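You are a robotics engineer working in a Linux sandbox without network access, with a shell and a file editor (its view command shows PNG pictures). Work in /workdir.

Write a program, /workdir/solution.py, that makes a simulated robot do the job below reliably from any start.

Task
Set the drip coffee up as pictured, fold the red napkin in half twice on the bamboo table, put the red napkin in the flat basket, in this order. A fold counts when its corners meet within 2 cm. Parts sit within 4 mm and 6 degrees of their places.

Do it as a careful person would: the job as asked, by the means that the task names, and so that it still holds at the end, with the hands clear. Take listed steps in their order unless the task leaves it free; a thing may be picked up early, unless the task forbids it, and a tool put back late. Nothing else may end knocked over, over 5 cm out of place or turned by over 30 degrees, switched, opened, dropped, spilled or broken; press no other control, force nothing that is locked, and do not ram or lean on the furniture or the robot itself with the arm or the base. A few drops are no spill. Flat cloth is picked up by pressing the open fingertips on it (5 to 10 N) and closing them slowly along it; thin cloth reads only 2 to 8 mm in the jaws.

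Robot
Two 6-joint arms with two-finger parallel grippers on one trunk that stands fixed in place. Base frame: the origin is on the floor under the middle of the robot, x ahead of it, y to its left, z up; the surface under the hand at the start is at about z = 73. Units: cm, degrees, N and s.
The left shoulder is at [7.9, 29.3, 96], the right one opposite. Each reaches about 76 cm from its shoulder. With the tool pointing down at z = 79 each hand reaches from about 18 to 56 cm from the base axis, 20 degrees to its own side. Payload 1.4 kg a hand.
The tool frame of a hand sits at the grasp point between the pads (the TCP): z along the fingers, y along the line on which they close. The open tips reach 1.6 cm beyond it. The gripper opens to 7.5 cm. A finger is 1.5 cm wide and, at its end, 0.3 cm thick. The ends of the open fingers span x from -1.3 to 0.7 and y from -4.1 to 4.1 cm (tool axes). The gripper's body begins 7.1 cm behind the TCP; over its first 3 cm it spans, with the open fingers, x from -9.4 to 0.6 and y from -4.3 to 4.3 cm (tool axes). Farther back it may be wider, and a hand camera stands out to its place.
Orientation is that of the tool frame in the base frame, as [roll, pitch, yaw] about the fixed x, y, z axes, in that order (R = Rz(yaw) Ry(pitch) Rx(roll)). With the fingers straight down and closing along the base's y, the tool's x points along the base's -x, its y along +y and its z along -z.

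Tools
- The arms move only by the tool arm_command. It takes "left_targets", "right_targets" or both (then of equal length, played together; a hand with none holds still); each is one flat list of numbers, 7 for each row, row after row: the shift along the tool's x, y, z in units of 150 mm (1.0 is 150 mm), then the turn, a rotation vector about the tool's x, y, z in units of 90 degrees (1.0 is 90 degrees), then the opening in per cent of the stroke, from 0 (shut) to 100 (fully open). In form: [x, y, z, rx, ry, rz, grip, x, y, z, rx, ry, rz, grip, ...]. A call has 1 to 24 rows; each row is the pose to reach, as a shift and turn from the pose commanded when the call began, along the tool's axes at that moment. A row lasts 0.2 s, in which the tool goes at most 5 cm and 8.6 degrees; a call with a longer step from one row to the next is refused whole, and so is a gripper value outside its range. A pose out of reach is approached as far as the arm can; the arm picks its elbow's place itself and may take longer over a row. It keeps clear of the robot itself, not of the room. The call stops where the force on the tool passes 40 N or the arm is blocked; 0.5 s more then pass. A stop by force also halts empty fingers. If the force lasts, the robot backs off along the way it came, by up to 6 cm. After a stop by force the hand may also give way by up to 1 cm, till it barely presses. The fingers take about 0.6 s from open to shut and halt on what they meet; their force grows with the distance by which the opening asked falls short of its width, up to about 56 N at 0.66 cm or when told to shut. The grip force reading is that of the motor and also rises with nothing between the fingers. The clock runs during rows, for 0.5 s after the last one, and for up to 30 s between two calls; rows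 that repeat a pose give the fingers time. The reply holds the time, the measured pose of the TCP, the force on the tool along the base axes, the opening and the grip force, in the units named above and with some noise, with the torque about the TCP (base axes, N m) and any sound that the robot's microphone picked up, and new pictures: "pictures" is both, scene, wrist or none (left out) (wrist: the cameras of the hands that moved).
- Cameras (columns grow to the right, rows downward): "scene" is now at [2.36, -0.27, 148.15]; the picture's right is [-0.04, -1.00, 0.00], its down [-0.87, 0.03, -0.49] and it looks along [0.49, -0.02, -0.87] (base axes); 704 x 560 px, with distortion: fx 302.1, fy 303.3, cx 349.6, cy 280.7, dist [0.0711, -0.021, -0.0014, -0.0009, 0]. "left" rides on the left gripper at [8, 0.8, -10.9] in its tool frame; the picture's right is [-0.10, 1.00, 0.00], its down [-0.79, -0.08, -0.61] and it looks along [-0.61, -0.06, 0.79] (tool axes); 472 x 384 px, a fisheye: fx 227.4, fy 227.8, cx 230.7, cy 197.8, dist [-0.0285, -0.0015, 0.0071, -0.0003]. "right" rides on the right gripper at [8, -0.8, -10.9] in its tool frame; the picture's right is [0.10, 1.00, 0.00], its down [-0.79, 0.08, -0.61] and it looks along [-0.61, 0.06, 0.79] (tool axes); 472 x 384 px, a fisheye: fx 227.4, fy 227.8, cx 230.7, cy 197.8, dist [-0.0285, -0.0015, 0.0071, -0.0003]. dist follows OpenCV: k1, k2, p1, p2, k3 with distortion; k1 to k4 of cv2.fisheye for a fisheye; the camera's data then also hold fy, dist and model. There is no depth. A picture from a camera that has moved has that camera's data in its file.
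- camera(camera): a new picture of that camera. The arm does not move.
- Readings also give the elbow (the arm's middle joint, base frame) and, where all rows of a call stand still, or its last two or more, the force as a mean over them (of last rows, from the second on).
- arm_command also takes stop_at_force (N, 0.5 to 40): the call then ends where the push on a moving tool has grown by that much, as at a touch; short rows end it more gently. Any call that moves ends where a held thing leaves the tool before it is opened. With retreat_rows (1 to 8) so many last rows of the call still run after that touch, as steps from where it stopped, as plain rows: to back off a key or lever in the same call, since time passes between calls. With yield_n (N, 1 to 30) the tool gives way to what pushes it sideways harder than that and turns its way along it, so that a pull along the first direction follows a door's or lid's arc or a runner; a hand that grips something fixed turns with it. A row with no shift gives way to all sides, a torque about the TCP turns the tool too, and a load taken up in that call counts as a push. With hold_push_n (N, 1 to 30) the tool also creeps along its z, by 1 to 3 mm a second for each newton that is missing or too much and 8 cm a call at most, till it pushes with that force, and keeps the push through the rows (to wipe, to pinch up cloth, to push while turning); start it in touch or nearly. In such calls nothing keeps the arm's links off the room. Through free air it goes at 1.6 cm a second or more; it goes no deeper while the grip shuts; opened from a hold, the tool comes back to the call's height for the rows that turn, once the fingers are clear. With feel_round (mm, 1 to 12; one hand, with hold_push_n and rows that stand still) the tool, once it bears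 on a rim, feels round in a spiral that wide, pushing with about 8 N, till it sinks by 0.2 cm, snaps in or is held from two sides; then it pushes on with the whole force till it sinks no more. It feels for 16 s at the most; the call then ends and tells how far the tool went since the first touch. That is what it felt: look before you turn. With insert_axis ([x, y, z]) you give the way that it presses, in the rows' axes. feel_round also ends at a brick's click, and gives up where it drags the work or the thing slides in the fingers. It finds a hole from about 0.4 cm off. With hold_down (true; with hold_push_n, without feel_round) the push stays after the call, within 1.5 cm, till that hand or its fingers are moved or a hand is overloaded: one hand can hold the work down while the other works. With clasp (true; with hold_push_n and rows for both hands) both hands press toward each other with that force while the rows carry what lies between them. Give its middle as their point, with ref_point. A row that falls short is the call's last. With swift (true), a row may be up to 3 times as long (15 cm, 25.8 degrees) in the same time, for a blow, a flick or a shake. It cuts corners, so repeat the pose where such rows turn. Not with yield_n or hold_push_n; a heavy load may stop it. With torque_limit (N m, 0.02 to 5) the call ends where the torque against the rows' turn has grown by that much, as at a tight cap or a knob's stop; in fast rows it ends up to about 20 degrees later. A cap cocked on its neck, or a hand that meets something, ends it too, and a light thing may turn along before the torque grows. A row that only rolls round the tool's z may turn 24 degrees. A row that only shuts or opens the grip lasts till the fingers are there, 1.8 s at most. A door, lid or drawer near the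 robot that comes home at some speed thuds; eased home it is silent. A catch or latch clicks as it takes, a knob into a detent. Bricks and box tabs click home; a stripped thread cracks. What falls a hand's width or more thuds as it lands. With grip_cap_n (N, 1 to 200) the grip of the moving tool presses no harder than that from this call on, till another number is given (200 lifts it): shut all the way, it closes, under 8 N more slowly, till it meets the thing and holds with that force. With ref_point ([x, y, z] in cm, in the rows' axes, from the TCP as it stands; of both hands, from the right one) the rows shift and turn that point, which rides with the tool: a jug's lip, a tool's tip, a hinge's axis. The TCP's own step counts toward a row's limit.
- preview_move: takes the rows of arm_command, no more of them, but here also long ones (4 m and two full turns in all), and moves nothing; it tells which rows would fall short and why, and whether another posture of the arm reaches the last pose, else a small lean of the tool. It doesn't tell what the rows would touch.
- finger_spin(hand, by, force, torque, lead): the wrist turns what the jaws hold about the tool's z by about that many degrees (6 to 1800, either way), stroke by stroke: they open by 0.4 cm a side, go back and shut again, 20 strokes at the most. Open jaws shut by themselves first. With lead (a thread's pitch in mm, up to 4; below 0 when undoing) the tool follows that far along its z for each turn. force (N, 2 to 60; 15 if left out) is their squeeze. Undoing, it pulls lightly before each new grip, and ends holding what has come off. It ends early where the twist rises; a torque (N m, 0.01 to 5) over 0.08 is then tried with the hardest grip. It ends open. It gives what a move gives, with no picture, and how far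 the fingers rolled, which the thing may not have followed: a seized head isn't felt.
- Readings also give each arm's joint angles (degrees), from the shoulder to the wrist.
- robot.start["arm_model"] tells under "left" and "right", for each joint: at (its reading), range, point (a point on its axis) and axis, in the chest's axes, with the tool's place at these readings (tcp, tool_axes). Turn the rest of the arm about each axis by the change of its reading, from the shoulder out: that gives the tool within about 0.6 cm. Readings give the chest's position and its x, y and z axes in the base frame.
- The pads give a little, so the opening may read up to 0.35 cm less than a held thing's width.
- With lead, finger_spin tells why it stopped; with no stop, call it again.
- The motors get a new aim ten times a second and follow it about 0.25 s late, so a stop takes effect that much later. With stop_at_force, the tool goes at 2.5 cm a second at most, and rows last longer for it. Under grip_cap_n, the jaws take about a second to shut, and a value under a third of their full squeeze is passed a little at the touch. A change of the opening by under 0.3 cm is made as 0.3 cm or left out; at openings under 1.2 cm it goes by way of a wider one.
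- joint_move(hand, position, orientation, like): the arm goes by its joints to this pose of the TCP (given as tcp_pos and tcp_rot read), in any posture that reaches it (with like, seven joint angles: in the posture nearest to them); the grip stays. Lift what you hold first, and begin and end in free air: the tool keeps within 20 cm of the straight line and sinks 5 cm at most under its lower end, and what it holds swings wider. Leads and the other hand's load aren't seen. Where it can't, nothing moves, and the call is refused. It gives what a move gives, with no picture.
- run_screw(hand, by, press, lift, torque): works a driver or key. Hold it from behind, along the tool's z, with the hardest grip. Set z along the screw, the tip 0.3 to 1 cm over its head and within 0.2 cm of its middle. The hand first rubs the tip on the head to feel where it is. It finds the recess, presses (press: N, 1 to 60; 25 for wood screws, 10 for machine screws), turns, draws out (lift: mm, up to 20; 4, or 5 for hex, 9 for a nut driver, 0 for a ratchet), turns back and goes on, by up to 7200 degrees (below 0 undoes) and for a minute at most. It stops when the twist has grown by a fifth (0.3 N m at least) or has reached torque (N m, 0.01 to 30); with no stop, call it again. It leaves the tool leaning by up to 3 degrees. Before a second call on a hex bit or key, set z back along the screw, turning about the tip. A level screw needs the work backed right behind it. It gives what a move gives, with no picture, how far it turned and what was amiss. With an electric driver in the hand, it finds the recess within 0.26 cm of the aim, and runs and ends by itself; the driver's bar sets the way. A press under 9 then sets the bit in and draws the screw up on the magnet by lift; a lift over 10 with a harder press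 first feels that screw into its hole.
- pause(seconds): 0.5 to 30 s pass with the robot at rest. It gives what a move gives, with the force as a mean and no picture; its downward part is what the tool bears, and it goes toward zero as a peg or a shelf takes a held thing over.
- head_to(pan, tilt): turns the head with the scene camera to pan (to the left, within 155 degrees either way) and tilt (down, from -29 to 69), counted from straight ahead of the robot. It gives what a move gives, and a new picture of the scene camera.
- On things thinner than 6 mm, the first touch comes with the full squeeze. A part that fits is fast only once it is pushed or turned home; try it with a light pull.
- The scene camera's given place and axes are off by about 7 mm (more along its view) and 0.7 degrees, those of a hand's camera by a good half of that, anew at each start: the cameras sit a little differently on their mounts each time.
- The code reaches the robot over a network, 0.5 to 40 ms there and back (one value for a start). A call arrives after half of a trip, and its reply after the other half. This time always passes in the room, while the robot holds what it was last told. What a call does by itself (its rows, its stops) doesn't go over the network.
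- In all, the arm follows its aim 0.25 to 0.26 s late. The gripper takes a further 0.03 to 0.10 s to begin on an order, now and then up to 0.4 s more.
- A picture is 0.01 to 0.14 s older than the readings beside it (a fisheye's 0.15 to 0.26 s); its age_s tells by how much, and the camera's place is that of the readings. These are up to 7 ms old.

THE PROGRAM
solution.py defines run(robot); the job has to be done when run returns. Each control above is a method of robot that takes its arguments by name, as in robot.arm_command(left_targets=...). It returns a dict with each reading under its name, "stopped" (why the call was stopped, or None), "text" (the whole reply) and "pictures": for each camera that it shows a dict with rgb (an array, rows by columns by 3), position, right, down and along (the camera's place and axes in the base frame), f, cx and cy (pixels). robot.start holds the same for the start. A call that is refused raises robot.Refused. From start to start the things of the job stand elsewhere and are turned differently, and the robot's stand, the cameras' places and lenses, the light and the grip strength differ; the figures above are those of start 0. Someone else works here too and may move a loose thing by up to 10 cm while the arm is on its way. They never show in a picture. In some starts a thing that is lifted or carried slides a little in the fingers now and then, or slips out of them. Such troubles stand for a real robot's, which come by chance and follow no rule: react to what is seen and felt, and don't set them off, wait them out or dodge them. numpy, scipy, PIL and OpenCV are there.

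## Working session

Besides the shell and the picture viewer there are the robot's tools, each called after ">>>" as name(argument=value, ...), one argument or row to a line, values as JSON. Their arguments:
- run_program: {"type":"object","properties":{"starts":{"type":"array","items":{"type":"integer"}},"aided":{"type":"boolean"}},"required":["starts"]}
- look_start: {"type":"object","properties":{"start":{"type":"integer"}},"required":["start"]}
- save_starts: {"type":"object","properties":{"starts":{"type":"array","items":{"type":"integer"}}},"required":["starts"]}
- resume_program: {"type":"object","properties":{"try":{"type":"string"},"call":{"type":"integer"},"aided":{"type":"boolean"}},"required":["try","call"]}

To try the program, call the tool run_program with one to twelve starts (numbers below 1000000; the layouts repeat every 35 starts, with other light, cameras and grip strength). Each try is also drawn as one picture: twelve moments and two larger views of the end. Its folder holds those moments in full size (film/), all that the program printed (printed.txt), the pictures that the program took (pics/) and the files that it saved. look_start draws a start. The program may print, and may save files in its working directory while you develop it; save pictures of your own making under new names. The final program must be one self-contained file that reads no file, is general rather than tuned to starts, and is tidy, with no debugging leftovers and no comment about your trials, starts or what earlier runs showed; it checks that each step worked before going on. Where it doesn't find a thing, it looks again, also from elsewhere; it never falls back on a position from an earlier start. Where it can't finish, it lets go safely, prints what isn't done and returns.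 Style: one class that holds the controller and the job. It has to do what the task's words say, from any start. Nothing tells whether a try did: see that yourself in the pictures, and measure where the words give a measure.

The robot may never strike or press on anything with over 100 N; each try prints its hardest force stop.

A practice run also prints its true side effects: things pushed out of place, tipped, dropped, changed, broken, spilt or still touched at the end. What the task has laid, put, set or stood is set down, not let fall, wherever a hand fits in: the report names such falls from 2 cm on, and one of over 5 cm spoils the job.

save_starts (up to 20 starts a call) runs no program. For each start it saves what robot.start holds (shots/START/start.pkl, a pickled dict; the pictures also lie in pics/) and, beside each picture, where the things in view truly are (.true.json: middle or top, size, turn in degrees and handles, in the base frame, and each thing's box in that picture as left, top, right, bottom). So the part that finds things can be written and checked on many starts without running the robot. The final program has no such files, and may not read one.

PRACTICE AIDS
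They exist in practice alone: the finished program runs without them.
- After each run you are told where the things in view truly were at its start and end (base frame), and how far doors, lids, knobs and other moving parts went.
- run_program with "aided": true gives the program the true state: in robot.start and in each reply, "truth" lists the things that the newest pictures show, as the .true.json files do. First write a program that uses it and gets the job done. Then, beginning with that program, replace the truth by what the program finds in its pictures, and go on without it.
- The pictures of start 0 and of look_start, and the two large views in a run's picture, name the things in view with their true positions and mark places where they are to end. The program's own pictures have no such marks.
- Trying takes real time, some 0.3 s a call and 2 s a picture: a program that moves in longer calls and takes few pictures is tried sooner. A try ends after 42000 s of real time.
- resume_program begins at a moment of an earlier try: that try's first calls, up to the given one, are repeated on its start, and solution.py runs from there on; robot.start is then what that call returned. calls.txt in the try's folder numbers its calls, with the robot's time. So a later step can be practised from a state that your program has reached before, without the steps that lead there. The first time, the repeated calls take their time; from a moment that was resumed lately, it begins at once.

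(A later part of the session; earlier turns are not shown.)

```bash
cd /workdir; cat src/50_class.py
```

```text
# ---------------------------------------------------------------- the controller and the job

# The filter's blocks of six numbers, each with its mean and standard deviation at the start. A joint's
# error is an offset, a sag under its load, a lag behind its last motion, and a play that any move renews.
ARM_ERRORS = {'offset': ([0] * 6, [1.5, 1.5, 1.5, 2, 2, 3]),
              'sag': ([0, 0.03, 0.1, 0.8, 0.8, 0], [0, 0.12, 0.25, 0.7, 0.7, 0.2]),
              'lag': ([0.12, 0.03, 0.03, 0, 0.05, 0.05], [0.06, 0.05, 0.06, 0.06, 0.07, 0.05]),
              'play': ([0] * 6, [0.07, 0.08, 0.1, 0.2, 0.25, 0.15]),
              'mount': ([0] * 6, [0.25, 0.25, 0.45, 0.4, 0.4, 0.4])}
BLOCKS = {'scene': ([0] * 6, [0.7, 0.7, 1.0, 0.7, 0.7, 0.7]), 'glance': ([0] * 6, [0.08] * 6),
          **{(hand, kind): prior for hand in SIDE for kind, prior in ARM_ERRORS.items()},
          **{name: ([0] * 6, [0] * 6) for name in (*RINGS, 'napkin')}}
SLOT = {key: slice(6 * i, 6 * i + 6) for i, key in enumerate(BLOCKS)}
# The share of a thing's edges that a picture has to show for it to count as seen.
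SEEN = {'server': 0.47, 'phin': 0.5, 'lid': 0.55, 'tea': 0.5, 'press': 0.5, 'pot': 0.45, 'tumbler': 0.4,
        'basket': 0.45, 'napkin': 0.55}
# The score that a search's find has to reach.
FOUND = {'server': 0.5, 'phin': 0.35, 'lid': 0.45, 'tea': 0.18, 'press': 0.38, 'pot': 0.25, 'tumbler': 0.24, 'basket': 0.38}


class Job:
    """A step that can't be done raises RuntimeError; the job then lets go, looks again and tries anew."""

    def __init__(self, robot):
        self.robot, self.reading = robot, robot.start
        self.x = np.concatenate([mean for mean, _ in BLOCKS.values()]).astype(float)
        self.spread = np.diag(np.concatenate([sigma for _, sigma in BLOCKS.values()]) ** 2)
        self.anchor, self.holder, self.fixtures, self.missed = {}, {}, {'table': shift(z=TABLE)}, set(FOUND)
        self.aim = {hand: self.read(hand) for hand in SIDE}
        self.gap = {hand: self.reading[hand + '_finger_gap'] for hand in SIDE}
        self.q = {hand: joints(hand, self.read(hand)) for hand in SIDE}
        self.loads = {hand: joint_loads(hand, self.q[hand]) for hand in SIDE}
        self.sense = {hand: np.zeros(6) for hand in SIDE}
        self.mount = {hand: invert(self.read(hand)) @ camera_pose(robot.start['pictures'][hand]) for hand in SIDE}
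        self.pictures, self.placed, self.adrift, self.tilts = {}, [], set(), {}
        self.cloth = self.corners = self.edge = self.origin = None
        self.yaw = 0.0

    # ------------------------------------------------------------ the belief

    def read(self, hand):
        roll, pitch, yaw = self.reading[hand + '_tcp_rot']
        return shift(*self.reading[hand + '_tcp_pos']) @ turn(2, yaw) @ turn(1, pitch) @ turn(0, roll)

    def joint_errors(self, hand, x, loads):
        offset, sag, lag, play = (x[SLOT[hand, kind]] for kind in ('offset', 'sag', 'lag', 'play'))
        return offset + sag * loads - lag * self.sense[hand] + play

    def tool(self, hand, x=None):
        """Where the hand truly is."""
        x = self.x if x is None else x
        return links(hand, self.q[hand] + self.joint_errors(hand, x, self.loads[hand]))[-1]

    def tools(self):
        return {hand: self.tool(hand) for hand in SIDE}

    def reading_for(self, hand, pose):
        """What the hand reads when it truly is at pose."""
        q = joints(hand, pose)
        q -= self.joint_errors(hand, self.x, joint_loads(hand, q))
        return links(hand, np.clip(q, JOINT_LOW + 1, JOINT_HIGH - 1))[-1]

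    def eye(self, camera, x=None):
        x = self.x if x is None else x
        if camera == 'scene':
            return self.pictures['scene']['pose'] @ twist(x[SLOT['scene']] + x[SLOT['glance']])
        return self.tool(camera, x) @ self.mount[camera] @ twist(x[SLOT[camera, 'mount']])

    def pose(self, name, x=None):
        x = self.x if x is None else x
        local = self.anchor[name] @ twist(x[SLOT[name]])
        return self.tool(self.holder[name], x) @ local if self.holder.get(name) else local

    def poses(self):
        return {**self.fixtures, **{name: self.pose(name) for name in self.anchor}}

    def columns(self, *owners):
        """The filter's entries that belong to these things, hands or cameras."""
        owners += ('glance',) * ('scene' in owners) + tuple(self.holder.get(owner) for owner in owners)
        return [i for key, slot in SLOT.items() if (key if isinstance(key, str) else key[0]) in owners
                for i in range(slot.start, slot.stop)]

    def learn(self, miss, *owners):
        """Updates the filter with the knowledge that miss(x) is a standard normal error."""
        prior = self.x
        for _ in range(3):
            value, slope = derive(miss, self.x, self.columns(*owners))
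            gain = np.linalg.solve(slope @ self.spread @ slope.T + np.eye(len(value)), slope @ self.spread).T
            before, self.x = self.x, prior - gain @ (value - slope @ (self.x - prior))
            if abs(self.x - before).max() < 0.3:
                break
        rest = np.eye(len(prior)) - gain @ slope
        self.spread = rest @ self.spread @ rest.T + gain @ gain.T

    def forget(self, key, kept, sigma):
        """Keeps only a share of what is known of a block, and adds new doubt."""
        slot, kept = SLOT[key], np.broadcast_to(kept, 6)
        self.x[slot] *= kept
        self.spread[slot] *= kept[:, None]
        self.spread[:, slot] *= kept
        self.spread[slot, slot] += np.diag(np.square(sigma))

    def put(self, name, pose, sigma):
        self.anchor[name], self.holder[name] = pose, None
        self.forget(name, 0, sigma)

    def loosen(self, name, slide, angle):
        """Allows for a thing's having moved: over its support, or between the pads."""
        if self.holder[name]:
            lever = invert(self.anchor[name]) @ shift(*PAD)
            slope = derive(lambda v: untwist(lever @ twist(v) @ invert(lever)), np.zeros(6), range(6))[1]
            slope *= [slide, 0.005, slide, angle / 10, angle, angle / 10]
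            self.spread[SLOT[name], SLOT[name]] += slope @ slope.T
        elif self.pose(name)[2, 3] > TABLE + 0.6:
            self.forget(name, 1, [slide / 2, slide / 2, slide / 2, angle, angle, 0])
        else:
            self.forget(name, 1, [slide, slide, 0, 0, 0, angle])

    def hand_over(self, name, holder):
        """Lets a thing ride with a hand from now on, or with none."""
        def local(x):
            return (invert(self.tool(holder, x)) if holder else np.eye(4)) @ self.pose(name, x)

        anchor, change = local(self.x), np.eye(len(self.x))
        change[SLOT[name]] = derive(lambda x: untwist(invert(anchor) @ local(x)), self.x, self.columns(name, holder))[1]
        self.spread = change @ self.spread @ change.T
        self.x[SLOT[name]] = 0
        self.anchor[name], self.holder[name] = anchor, holder

    def note(self, reply):
        self.reading = reply
        for hand in SIDE:
            q = joints(hand, self.read(hand))
            moved, self.q[hand] = q - self.q[hand], q
            if abs(moved).max() > 0.12:
                self.loads[hand] = joint_loads(hand, q)
                self.sense[hand] = np.clip(self.sense[hand] + moved / 0.2, -1, 1)
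                kept = np.exp(-abs(moved) / 1.0 - 0.1)
                self.forget((hand, 'play'), kept, np.sqrt(1 - kept ** 2) * ARM_ERRORS['play'][1])
                self.forget((hand, 'offset'), 1, np.full(6, 0.015 * np.sqrt(abs(moved).max())))
                for name in (name for name, holder in self.holder.items() if holder == hand):
                    self.loosen(name, 0.02 + 0.003 * abs(moved).max(), 0.2 + 0.03 * abs(moved).max())

    # ------------------------------------------------------------ looking

    def develop(self, camera, picture):
        picture = self.pictures[camera] = dict(picture, planes=colour_planes(picture['rgb']))
        if camera == 'scene':
            picture.update(pose=camera_pose(picture), clear=np.ones(picture['planes'].shape[:2], np.float32))
            self.forget('glance', 0, BLOCKS['glance'][1])
        else:
            tool = invert(self.eye(camera)) @ self.tool(camera)
            picture['clear'] = hand_mask(picture, tool, self.reading[camera + '_finger_gap'])
        picture['tint'] = table_tint(picture)
        return picture

    def register(self, picture, relative, edges_at, enough, *owners):
        """Fits edges whose pose in the camera's frame is relative(x), and learns from them if enough are found."""
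        guess = relative(self.x)
        slope = derive(lambda x: untwist(invert(guess) @ relative(x)), self.x, self.columns(*owners))[1]
        spread = slope @ self.spread @ slope.T
        pose, share, evidence = fit_edges(picture, guess, spread, edges_at)
        if enough - 0.15 < share < enough + 0.15:
            freer = fit_edges(picture, guess, 5 * spread, edges_at)
            if freer[1] > share + 0.25:
                pose, share, evidence = freer
        if share >= enough:
            self.learn(lambda x: evidence[0] @ untwist(invert(pose) @ relative(x)) - evidence[1], *owners)
        return share >= enough

    def see_fingers(self, hand, picture):
        """Learns from the fingers' outline how the camera sits on the hand."""
        picture = dict(picture, planes=colour_planes(picture['rgb']), clear=np.ones(picture['rgb'].shape[:2], 'f4'))
        edges = finger_edges(self.reading[hand + '_finger_gap'])
        return self.register(picture, lambda x: invert(self.mount[hand] @ twist(x[SLOT[hand, 'mount']])),
                             lambda _: edges, 0.6, hand)

    def see(self, camera, name):
        """Looks for a thing in a camera's last picture: True if seen, False if it isn't there, None if unsure."""
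        picture, eye, poses = self.pictures[camera], self.eye(camera), self.poses()

        def edges_at(pose):
            edges = unhidden_edges(name, {**poses, name: eye @ pose}, eye[:3, 3])
            if len(edges) == 0:
                return edges
            return edges[sample(picture['clear'], project(picture, carry(pose, edges[:, :3]))) > 0.9]

        def relative(x):
            return invert(self.eye(camera, x)) @ self.pose(name, x)

        guess = relative(self.x)
        shown, whole = len(edges_at(guess)), len(thing_edges(name, invert(guess)[:3, 3]))
        if shown < max(10, 0.3 * whole):
            return None
        if self.register(picture, relative, edges_at, SEEN[name], camera, name):
            return True
        if name in self.placed or self.sunk(name) or shown < 0.6 * whole and not self.holder[name]:
            return None
        spread = self.spread.copy()
        self.loosen(name, 0.8, 6)
        if self.register(picture, relative, edges_at, SEEN[name] + 0.1, camera, name):
            return True
        self.spread = spread
        return False

    def observe(self, camera, picture):
        """Updates the belief from a picture."""
        self.develop(camera, picture)
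        for name in SEEN:
            seen = self.see(camera, name) if name in self.anchor else None
            if seen is not None:
                self.missed = self.missed - {name} if seen else self.missed | {name}

    def search(self, camera, strictness=1.0):
        """Searches the table in a camera's last picture for the missed things; tells whether all are found."""
        for name in FOUND:
            if name not in self.missed or self.holder.get(name):
                continue
            others = {other: self.pose(other) for other in self.anchor.keys() - self.missed - set(self.placed)}
            for score, pose in find_on_table(self.pictures[camera], self.eye(camera), name):
                middle = np.append(carry(pose, [0, 0, 0.6]), 1.0)
                if score > FOUND[name] * strictness and middle[0] > (self.edge or 0) - 3 and all(
                        distance(middle, *other) > 0 for other in others.items() if other[0] in FOUND):
                    self.put(name, pose, [1, 1, 0.02, 0.1, 0.1, 3])
                    if self.see(camera, name) or strictness == 1:
                        self.missed.discard(name)
                        break
            for part in self.placed if name == 'server' else []:
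                self.put(part, seat(part, self.poses()), [0.5, 0.5, 0.1, 1.5, 1.5, 0])
        return not self.missed & {name for name in FOUND if not self.holder.get(name)}

    def survey(self):
        """Parks the hands and finds what is not where it was thought to be: with the scene camera, then with a hand's."""
        for pan, tilt, aside in ((-6, 58, 0), (-14, 62, 5), (4, 54, 8)):
            for hand in sorted(SIDE, key=lambda hand: self.read(hand)[0, 3]):
                self.park(hand, aside)
            self.note(self.robot.head_to(pan=pan, tilt=tilt))
            self.observe('scene', self.reading['pictures']['scene'])
            if self.search('scene'):
                return
        for x, y in [] if self.load('right') else itertools.product((28, 42), (-35, -18, 0)):
            self.travel('right', tool_pose([x, y, 96], heading(outward('right', [x, y]))), look=True)
            if self.search('right', 0.7):
                return
        raise RuntimeError('not found: ' + ', '.join(sorted(self.missed)))

    # ------------------------------------------------------------ moving

    def play(self, rows, look=False, **options):
        """Sends rows of (commanded pose, opening in cm) for one or both hands; tells whether all of them ran."""
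        count = len(next(iter(rows.values())))
        for first in range(0, count, 24):
            targets = {}
            for hand, line in rows.items():
                back = invert(self.aim[hand])
                targets[hand + '_targets'] = [
                    float(value) for pose, gap in line[first:first + 24]
                    for value in (*untwist(back @ pose) / np.repeat([15, 90], 3), np.clip(100 * gap / STROKE, 0, 100))]
            last = first + 24 >= count
            self.note(self.robot.arm_command(pictures='wrist' if look and last else 'none', **targets, **options))
            cut = self.reading['stopped'] or 'out of reach' in self.reading['text']
            for hand, line in rows.items():
                self.aim[hand], self.gap[hand] = line[first:first + 24][-1]
                if cut or 'hold_push_n' in options:
                    self.aim[hand] = self.read(hand)
                    self.adrift.add(hand)
            for name, holder in self.holder.items():
                if holder and self.gap[holder] == 0 and not self.holds(holder, GRIPS[name][0]):
                    self.hand_over(name, None)
                    self.put(name, shift(*self.pose(name)[:2, 3], TABLE), [2, 2, 0.02, 0.1, 0.1, 3])
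                    self.missed.add(name)
                    raise RuntimeError(f'the {name} slipped out of the fingers')
            if cut:
                return False
        for hand in rows if look else []:
            self.observe(hand, self.reading['pictures'][hand])
        return True

    def settle(self, hand):
        """Makes the commanded pose known again after a call that left it unknown. For free air only."""
        if hand in self.adrift:
            self.aim[hand] = self.read(hand)
            with contextlib.suppress(self.robot.Refused):
                self.note(self.robot.joint_move(hand=hand, position=self.reading[hand + '_tcp_pos'],
                                                orientation=self.reading[hand + '_tcp_rot'],
                                                like=self.reading[hand + '_joint angles']))
                self.adrift.discard(hand)

    def glide(self, ways, gap=None, speed=3.0, look=False, rest=0, **options):
        """Moves hands together through commanded poses, easing into and out of each."""
        rows = {hand: [] for hand in ways}
        for leg in range(len(next(iter(ways.values())))):
            ends = {hand: ([self.aim[hand]] + way)[leg:leg + 2] for hand, way in ways.items()}
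            if all(abs(a - b).max() < 1e-3 for a, b in ends.values()):
                continue
            cruise = max(steps_between(a, b, speed, 2.7 * speed) for a, b in ends.values())
            pace = np.minimum(1, (np.minimum(np.arange(cruise + 2), np.arange(cruise + 2)[::-1]) + 1) / 3)
            pace = pace if cruise > 1 else np.ones(1)
            for hand, (a, b) in ends.items():
                rows[hand] += [blend(a, b, share) for share in np.cumsum(pace) / pace.sum()]
        for hand, line in rows.items():
            line += [ways[hand][-1]] * max(rest, 2 * look, len(line) == 0)
        return self.play({hand: [(pose, self.gap[hand] if gap is None else gap) for pose in line]
                          for hand, line in rows.items()}, look, **options)

    def go(self, hand, *poses, **options):
        """Moves a hand through true poses."""
        return self.glide({hand: [self.reading_for(hand, pose) for pose in poses]}, **options)

    def nudge(self, hand, pose, wiggle=0.0, **options):
        """Corrects a hand by what it lacks of a true pose nearby, so that friction is made up for.

        The command never lies more than a light push under the hand. A wiggle circles round it on the way.
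        """
        wanted = self.reading_for(hand, pose)
        lead = untwist(invert(wanted) @ self.aim[hand] @ invert(self.tool(hand)) @ pose)
        lead *= np.repeat([min(1, 1.0 / (norm(lead[:3]) + 1e-9)), min(1, 1.0 / (norm(lead[3:]) + 1e-9))], 3)
        aim = wanted @ twist(lead)
        aim[2, 3] = max(aim[2, 3], self.read(hand)[2, 3] - 1.1)
        if wiggle:
            phases = np.linspace(0, np.pi, 22)
            way = [shift(*wiggle * np.sin(a) ** 0.5 * turn(2, np.degrees(6 * a))[:2, 0]) @ aim for a in phases[:-1]]
            return self.play({hand: [(pose, self.gap[hand]) for pose in way + [aim] * 3]}, **options)
        return self.glide({hand: [aim]}, **{'speed': 0.7, **options})

    def load(self, hand):
        for name, holder in self.holder.items():
            if holder == hand:
                return name, invert(self.tool(hand)) @ self.pose(name)
        return None

    def travel(self, hand, goal, spared=(), **options):
        """Takes a hand to a true pose, over whatever stands between."""
        gap = max(self.reading[hand + '_finger_gap'], options.get('gap') or 0)
        way, _ = plan_route(hand, self.tools(), goal, gap, self.poses(), spared, self.load(hand))
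        if hand in self.adrift or options.get('gap', STROKE) < gap - 0.1:
            self.go(hand, way.pop(0))
            self.settle(hand)
        if not self.go(hand, *way, **options):
            raise RuntimeError('the arm did not get to where it was sent')

    def park(self, hand, aside=0):
        """Takes a hand out of the scene camera's way; what it holds stays upright."""
        goal = tool_pose([22 - aside / 2, -(41 + aside) * SIDE[hand], 100], -20 * SIDE[hand])
        if self.load(hand):
            lean = np.degrees(np.arccos(-self.tool(hand)[2, 2]))
            goal = tool_pose([28, -(50 + aside) * SIDE[hand], 93], -40 * SIDE[hand], lean)
        if norm((self.tool(hand) - goal)[:3, 3]) > 3.5:
            self.travel(hand, goal)

    def fingers(self, hand, gap, rows=3, **options):
        line = [(self.aim[hand], value) for value in np.linspace(self.reading[hand + '_finger_gap'], gap, rows + 1)[1:]]
        return self.play({hand: line + line[-1:] * 2}, **options)
```

```bash
cd /workdir; cat src/60_coffee.py src/80_run.py; cat tmp/x2.py
```

```text
    # ------------------------------------------------------------ the coffee

    def off_seat(self, name, aside=(0, 0, 0)):
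        """A part's distance from its place, or from a spot aside of it, level and in height, and its tilt."""
        miss = invert(shift(*aside) @ seat(name, self.poses())) @ self.pose(name)
        return norm(miss[:2, 3]), miss[2, 3], np.degrees(np.arccos(min(miss[2, 2], 1)))

    def sunk(self, name):
        """Whether the press has dipped into the cup, where little of it shows."""
        if name != 'press' or 'phin' not in self.anchor:
            return False
        level, height, _ = self.off_seat(name)
        return level < 1.5 and height < STACKING[name][2] + 0.8

    def between_pads(self, hand, name, x):
        held = invert(self.tool(hand, x)) @ self.pose(name, x)
        return np.array([carry(held, [0, 0, GRIPS[name][1] + 1])[1] / 0.06, held[1, 2] / np.radians(0.7)])

    def holds(self, hand, width):
        return abs(self.reading[hand + '_finger_gap'] - width) < 0.7

    def withdraw(self, hand, rise, **options):
        """Draws a hand back from a thing: upward, and along the fingers where they lean."""
        start = self.tool(hand)
        back = -start[:3, 2] * [1, 1, 0]
        self.go(hand, shift(*(back * rise * 0.7)) @ shift(z=rise) @ start, speed=1.5, **options)

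    def sighted(self, name, hand):
        """Whether a thing is where it is thought to be; if the hand's last picture missed it, it looks from higher up."""
        if name in self.missed:
            self.go(hand, shift(z=6) @ self.tool(hand), speed=2.0, look=True)
        return name not in self.missed

    def grasp(self, name, hand, grip, width, above):
        """Comes down on a thing and closes the fingers on it; grip gives the hand's pose from the thing's."""
        def goal(rise=0.0):
            return shift(z=rise) @ grip(self.pose(name))

        self.park('left' if hand == 'right' else 'right')
        planned = self.pose(name)[:3, 3]
        self.travel(hand, goal(above), gap=opening(width), look=True)
        if not self.sighted(name, hand) or norm(self.pose(name)[:3, 3] - planned) > 1.5:
            raise RuntimeError(f'the {name} has been moved')
        self.go(hand, goal(above), goal(0.3), speed=1.5, look=True)
        for _ in range(5):
            if (abs(goal() - self.tool(hand))[:3, 3] < [0.2, 0.2, 0.3]).all():
                break
            self.nudge(hand, goal(), look=True)
        if norm((goal() - self.tool(hand))[:3, 3]) > 0.7:
            raise RuntimeError(f'the {name} is not between the fingers')
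        self.fingers(hand, width + 0.5, 2, grip_cap_n=GRIP_FORCE)
        self.fingers(hand, 0, 1, grip_cap_n=GRIP_FORCE)
        if not self.holds(hand, width):
            raise RuntimeError(f'the fingers missed the {name}')

    def take(self, name, hand, lean, yaw):
        """Grips a part and lifts it a little."""
        width, height = GRIPS[name]
        self.grasp(name, hand, lambda pose: grip_pose(name, pose[:3, 3], yaw, lean), width, HEIGHTS[name] - height + 3)
        self.origin = self.pose(name)[:3, 3], yaw
        self.forget(name, 1, [0.15, 0.15, 0.03, 1.5, 1.5, 0])
        self.learn(lambda x: self.between_pads(hand, name, x), hand, name)
        self.hand_over(name, hand)
        self.go(hand, shift(z=2) @ self.tool(hand), speed=1.0, look=True)

    def holding_at(self, hand, foot, yaw):
        """The hand's pose that has the held part upright at foot."""
        back = invert(self.load(hand)[1])
        return shift(*foot) @ turn(2, yaw + 90 - heading(back[:2, 1])) @ back

    def let_go(self, name, hand, rest):
        """Opens the fingers on a part that should come to rest at the given pose, and looks at it."""
        self.fingers(hand, GRIPS[name][0] + 0.5, 3)
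        self.put(name, rest, [0.12, 0.12, 0.1, 1.5, 1.5, 0])
        self.missed.discard(name)
        self.fingers(hand, min(GRIPS[name][0] + 1.3, STROKE), 2, look=True)
        self.withdraw(hand, HEIGHTS[name] - GRIPS[name][1] + 2, look=True)

    def set_down(self, name, hand, yaw):
        """Brings the held part over its place, lowers it in and lets go.

        The hand's camera tells least how far away the part is, so further tries aim a little nearer and farther.
        """
        depth, aside = STACKING[name][2], np.zeros(3)

        def over(rise):
            return self.holding_at(hand, seat(name, self.poses())[:3, 3] + aside + [0, 0, rise], yaw)

        def step(rise, wiggle=0.0):
            for support in supports(name):
                self.loosen(support, 0.02 + wiggle / 5, 0.15)
            self.nudge(hand, over(rise), wiggle, look=True)
            return self.off_seat(name, aside)[:2]

        self.travel(hand, over(depth + 2), supports(name), speed=2.0, look=True)
        if 'server' in self.missed:
            self.survey()
            self.travel(hand, over(depth + 2), supports(name), speed=2.0, look=True)
        for attempt, farther in enumerate((0, -0.2, 0.2, 0, -0.4, 0.4)):
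            aside = farther * turn(2, yaw)[:3, 0]
            level, height, _ = self.off_seat(name, aside)
            for _ in range(7):
                if level < 0.1 and depth + 0.15 < height < depth + 1.0:
                    break
                level, height = step(max(depth + 0.6, height - 0.7))
            stalls = 0
            while height > (0.5 if name == 'press' else 0.15) and stalls < (1 if height < 0.3 else 3):
                before = height
                level, height = step(max(height - 0.9, -0.2), (0.2 + 0.04 * attempt) * stalls)
                stalls += height > before - 0.12
            if height < max(0.35, depth / 4):
                break
            self.go(hand, shift(z=max(depth + 1 - height, 0.8)) @ self.tool(hand), speed=0.7, look=True)
        else:
            raise RuntimeError(f'the {name} does not go into its place')
        self.let_go(name, hand, seat(name, self.poses()))

    def stand(self, name, hand, foot, yaw):
        """Stands a held part on a free spot."""
        self.travel(hand, self.holding_at(hand, foot + [0, 0, 1.5], yaw), speed=2.0, look=True)
        for _ in range(5):
            if self.pose(name)[2, 3] > foot[2] + 0.15:
                self.nudge(hand, self.holding_at(hand, foot, yaw), look=True)
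        self.let_go(name, hand, shift(*self.pose(name)[:2, 3], foot[2]))

    def set_aside(self, name):
        foot, hand, lean, yaw_up, yaw_down = plan_aside(name, self.poses(), self.cloth, self.edge)
        self.take(name, hand, lean, yaw_up)
        self.stand(name, hand, foot, yaw_down)

    def slide_server(self, way, hand, width, grip):
        """Grips a ring of the empty server and slides it over the table."""
        self.grasp('server', hand, lambda pose: pose @ grip, width, 4)
        self.put('server', way[-1], [0.8, 0.8, 0.02, 0.1, 0.1, 5])
        self.go(hand, *(pose @ grip for pose in way[1:]), speed=0.7)
        self.fingers(hand, opening(width))
        self.withdraw(hand, 4, look=True)
        self.survey()

    def make_room(self):
        """Brings the empty server's rings within easy reach; the part nearest to it may have to give way."""
        for _ in range(3):
            poses = self.poses()
            merit = seating_merit(poses)
            slide = plan_slide(poses, self.cloth, merit + 0.6 if merit > 0 else 2) if merit < 2.8 else None
            if slide:
                self.slide_server(*slide)
            elif merit > 0:
                return
            else:
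                self.set_aside(min(STACKING, key=lambda name: norm((poses[name] - poses['server'])[:3, 3])))
        if seating_merit(self.poses()) < 0:
            raise RuntimeError('the server is out of reach')

    def place(self, name):
        def plan():
            return plan_part(name, self.poses(), seat(name, self.poses())[:3, 3])

        merit, hand, lean, yaw_up, yaw_down = plan()
        if merit < 0:
            self.set_aside(name)
            merit, hand, lean, yaw_up, yaw_down = plan()
        if merit < 0:
            raise RuntimeError(f'there is no room to handle the {name}')
        self.take(name, hand, lean, yaw_up)
        self.set_down(name, hand, yaw_down)
        if not self.sighted(name, hand) or (np.abs(self.off_seat(name)) > [0.3, 0.35, 4]).any():
            raise RuntimeError(f'the {name} does not sit in its place')
        self.placed.append(name)

    # ------------------------------------------------------------ the whole job

    def release(self):
        """Sets down what the hands hold, and lets go."""
        pinching = [hand for hand in SIDE if self.holds_cloth(hand)]
        if pinching:
            for hand in pinching:
                self.settle(hand)
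            drop = min(clearance([self.tool(hand)], 0, self.poses()) for hand in pinching) - 2
            self.glide({hand: [shift(z=-max(drop, 0)) @ self.aim[hand]] for hand in pinching}, speed=1.5)
        for hand in SIDE:
            if self.load(hand):
                name = self.load(hand)[0]
                self.go(hand, shift(z=STACKING[name][2] + 1.5) @ self.tool(hand), speed=1.0)
                self.stand(name, hand, *self.origin)
            elif self.gap[hand] == 0:
                self.fingers(hand, min(self.reading[hand + '_finger_gap'] + 2, STROKE))
                self.withdraw(hand, 3)

    def attempt(self, step, *arguments):
        """Does a step of the job; after a trouble it lets go, looks and tries again. Tells whether it is done."""
        for tries in range(6):
            try:
                if tries:
                    self.release()
                    for hand in SIDE:
                        self.forget((hand, 'offset'), 1, np.full(6, 0.5))
                    self.survey()
                step(*arguments)
                return True
            except (RuntimeError, self.robot.Refused) as trouble:
                print(trouble)
        return False

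    def begin(self):
        self.find_napkin()
        self.fixtures['card'] = shift(*self.pose('server')[:3, 3]) @ CARD

    def finish(self):
        self.release()
        for hand in sorted(SIDE, key=lambda hand: self.read(hand)[0, 3]):
            self.park(hand)

    def run(self):
        for hand in SIDE:
            self.see_fingers(hand, self.robot.start['pictures'][hand])
        steps = [('finding the things', self.begin), ('making room', self.make_room),
                 *((f'setting up the {name}', self.place, name) for name in STACKING),
                 ('folding the napkin', self.fold), ('putting the napkin in the basket', self.stow)]
        while steps and self.attempt(*steps[0][1:]):
            del steps[0]
        for _ in range(2):
            with contextlib.suppress(RuntimeError, self.robot.Refused):
                self.finish()
        print('Not done: ' + ', '.join(words for words, *_ in steps) if steps else 'Done.')


def run(robot):
    Job(robot).run()

import os
K=os.getcwd().split('start')[-1]
V=dict(aside=17,levels=8,slack=.25,force=8,force2=6,share=(.2,0,.1),follow=.45,margin=4.2,room1=3,near1=27,gap1=5,wide4=.3,deep1=3.5,up1=24,way1=((8,6.5),(3,3.2)),hold1=(3.7,2.95),inset1=(1.4,1.2),bias1=(-.25,.85),low1=2,thick=(0,.2,.45),wedge=.5,up4=6,open1=3,fore1=.9,drift=.7,wide2=13.5,up2=(8,20),up3=4,wait2=1.3,lean2=44,out2=.2,deep2=3.5,inset2=(1.0,1.2),far=47,land=2.8,low4=1.1,fore4=1.2,rise4=.3,open4=3.5,low2=1.6,way2=((-7,6.5),(-3,2.6)),open2=3,fore2=1.5,behind=6.9,past=.5,gap4=1.3,lift4=.2,follow4=.55,inset4=1.6,lean4=4,deep3=3.5,fore3=1,low3=2,open3=3.5,lean5=3,gap5=7,stages=2,force5=6,speed5=1.3,lane=10.5,yaw5=95,gate=19,high4=3.5,high5=6,speed3=1.2,end3=4.3,coffee=0,cap=860,stow=1)
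V.update(VARS.get(int(K.split('_')[0]),{}))
def tc(s): return np.array(s.truth['red napkin']['own_corners'])
_obs=Dbg.observe
def obs(s,c,p):
    r=_obs(s,c,p)
    if 'red napkin' in s.truth and 'tea' in s.placed:
        C=tc(s);s.P('    NAP',s.nobs-1,c[0],*(C-[0,0,73]),s.truth['red napkin'].get('lies_open'))
    return r
Dbg.observe=obs
def spot(s,hand,frame,side,within):
    f=Job.spot_corner(s,hand,frame,side,within);s.P('    hem',hand[0],within,'from',frame[:2,3],'by',f);return f
Dbg.spot_corner=spot
def pressed(s,frames,held,deep,force):
    Job.pressed(s,frames,held,deep,force)
    for h,f in frames.items():
        t=invert(f)@s.tool(h);s.P('@ pressed',h[0],'obs',s.nobs-1,'miss',held[h]-deep[h],'z %.2f'%carry(t,TIPS)[2],'roll %.1f'%(np.degrees(t[2,1])*np.sign(t[0,1])),s.tilts.get(h))
Dbg.pressed=pressed
Dbg.levelled=lambda s,w,r:s.P('@ level',*['%s %.2f F%.0f>%.1f'%(h[0],s.lever(h,w[h])/s.gap[h]*2,s.reading[h+'_force'][2],r[h]) for h in r])
_att=Job.attempt
def att(s,step,*a):
    if step.__name__=='begin': s.P(VARS.get(int(K.split('_')[0])))
    if not V['coffee'] and step.__name__ in('place','make_room'):
        if a: s.placed.append(a[0]);s.put(a[0],seat(a[0],s.poses()),[0]*6)
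        return True
    if step.__name__=='stow' and not V['stow']: raise KeyboardInterrupt('end')
    if step.__name__=='fold' and not V['coffee']:
        for k in range(3):
            try: step();return True
            except RuntimeError as e:
                s.P('>>',e)
                if 'layers' not in str(e): break
        raise KeyboardInterrupt('end')
    if step.__name__=='stow' and V.get('once',1):
        try: step();return True
        except RuntimeError as e: s.P('>>',e);s.release();s.survey();return False
    r=_att(s,step,*a)
    if not r: s.P('FAILED',step.__name__,*a)
    if a==('tea',): s.P('COFFEE DONE at call',s.n);pickle.dump(s.state(),open('coffee.pkl','wb'))
    if not r and step.__name__ in('place','make_room'):
        with contextlib.suppress(RuntimeError): s.release()
        if a: s.placed.append(a[0]);s.missed.discard(a[0])
        return True
    return r
Dbg.attempt=att
_note=Dbg.note
def note(s,r):
    _note(s,r)
    if r['clock']>(V['cap'] if V['coffee'] else 340): raise KeyboardInterrupt('cap')
Dbg.note=note
if not V['coffee']:
    def see(s,c,name): return None if name in s.placed else _see(s,c,name)
    _see=Dbg.see;Dbg.see=see
```

```bash
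cd /workdir; cat src/45_cloth.py
```

```text
# ---------------------------------------------------------------- how the hands hold cloth

SQUARE = 30.3


def strains(hand, pose, gap, poses):
    """What speaks against a pose: joint limits, reach and nearby things."""
    farther = shift(*2.5 * outward(hand, pose[:3, 3])) @ pose
    short = norm((links(hand, joints(hand, farther))[-1] - farther)[:3, 3])
    room = min(clearance([pose], gap, poses, ('table', 'basket')),
               clearance([shift(z=z) @ pose for z in (0, 2, 4, 6)], gap, {name: poses[name] for name in STACKING}) - 0.5)
    return np.array([max(6 - leeway(hand, pose), 0) / 2.2 + 2 * short, 1.7 * max(1.5 - room, 0)])


def ease(aims, poses, guesses=None, level=(), fixed=None, gap=0.0, upright=10, onward=(0, 0, 0)):
    """For each hand's spot and yaw, the tool's pose with the least swing, lean and roll that reach it with ease.

    Also returns these tilts. The hands in level keep both fingertips equally high. fixed holds the pose of a hand that stays.
    """
    def unpack(values):
        tilts = {hand: tilt * [1, 1, hand not in level] for hand, tilt in zip(aims, values.reshape(-1, 3))}
        return {hand: tips_pose(spot, yaw + tilts[hand][0], *tilts[hand][1:]) for hand, (spot, yaw) in aims.items()}, tilts

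    def faults(values):
        tools, tilts = unpack(values)
        both = {**(fixed or {}), **tools}
        parts = [[1.7 * max(margin - room_between(both), 0) if len(both) > 1 else 0]]
        for hand, tilt in tilts.items():
            parts += [(tilt - [0, upright, 0]) / ([15, 10, 1] if hand in level else [30, 40, 30]), strains(hand, shift(*onward) @ tools[hand], gap, poses)]
        return np.concatenate(parts)

    margin = 1.8 + 0.15 * max(np.ptp([spot for spot, _ in aims.values()], axis=0).max() - 14, 0)
    starts = [np.ravel([(guesses or {}).get(hand, (0, upright, 0)) for hand in aims]), np.tile([0, 30, 0], len(aims))]
    fits = [least_squares(faults, start + 0.1, x_scale=10, ftol=0.01, max_nfev=15) for start in starts]
    return unpack(min(fits, key=lambda fit: fit.cost).x)


def gathering(pose, way, start, gap, step, follow):
    """The pose and gap of a hand that has gone from one gap to another on cloth that lies toward way.

    It follows by a share of the change, so that the inner finger stays, and rolls to keep the outer one a step lower.
    """
    pivot = shift(*carry(pose, TIPS) + way * gap / 2) @ turn(2, heading(way))
    roll = np.degrees(step / max(start + 0.3, 1.5) - step / max(gap + 0.3, 1.5))
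    return shift(*way * (start - gap) * follow) @ pivot @ turn(1, roll) @ invert(pivot) @ pose, gap


def flat_frame(point, yaw):
    return shift(*point[:2], TABLE) @ turn(2, yaw)


def line_aims(frame, x, z, width, facings):
    """Each hand's spot and yaw for holding the ends of a line, x ahead of its frame and z over it."""
    return {hand: (carry(frame, [x, -SIDE[hand] * width / 2, z]), heading(frame[:2, 0]) + 90 * facing)
            for hand, facing in facings.items()}


def strip_site(poses, edge, limit):
    """Where the first fold's open side is laid, no farther left than limit: a frame with x toward the fold.

    The strip points at the robot, keeps off the other things, and lets the hands finish both folds within easy reach.
    """
    area = np.array([[x, y, 0, 2.5] for x in np.linspace(0, 19, 5) for y in np.linspace(-15, 15, 7)])
    sites = []
    for slant, y in itertools.product(range(10, 31, 4), range(-10, 36)):
        site = flat_frame([0, y], slant - 90)
        site = shift(max(edge + V['margin'], 26) - carry(site, area[:, :3])[:, 0].min()) @ site
        balls = np.column_stack([carry(site, area[:, :3]), area[:, 3]])
        room = min(distance(balls, name, pose) for name, pose in poses.items() if name in RINGS)
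        reaches = [norm(carry(site, spot)[:2] - [6, -30 * SIDE[hand]])
                   for hand, spot in (('left', [4.5, 14, 0]), ('right', [28, 0, 0]), ('right', [3.5, -14, 0]))]
        sites.append((np.sum(np.maximum(np.subtract(reaches, [56, 48, 50]), 0) ** 2) / 10 + slant / 10 + abs(y - 10) / 50
                      + 10 * max(-room, 0) + 5 * max(balls[:, 1].max() - limit, 0), len(sites), site))
    return min(sites)[2]
```

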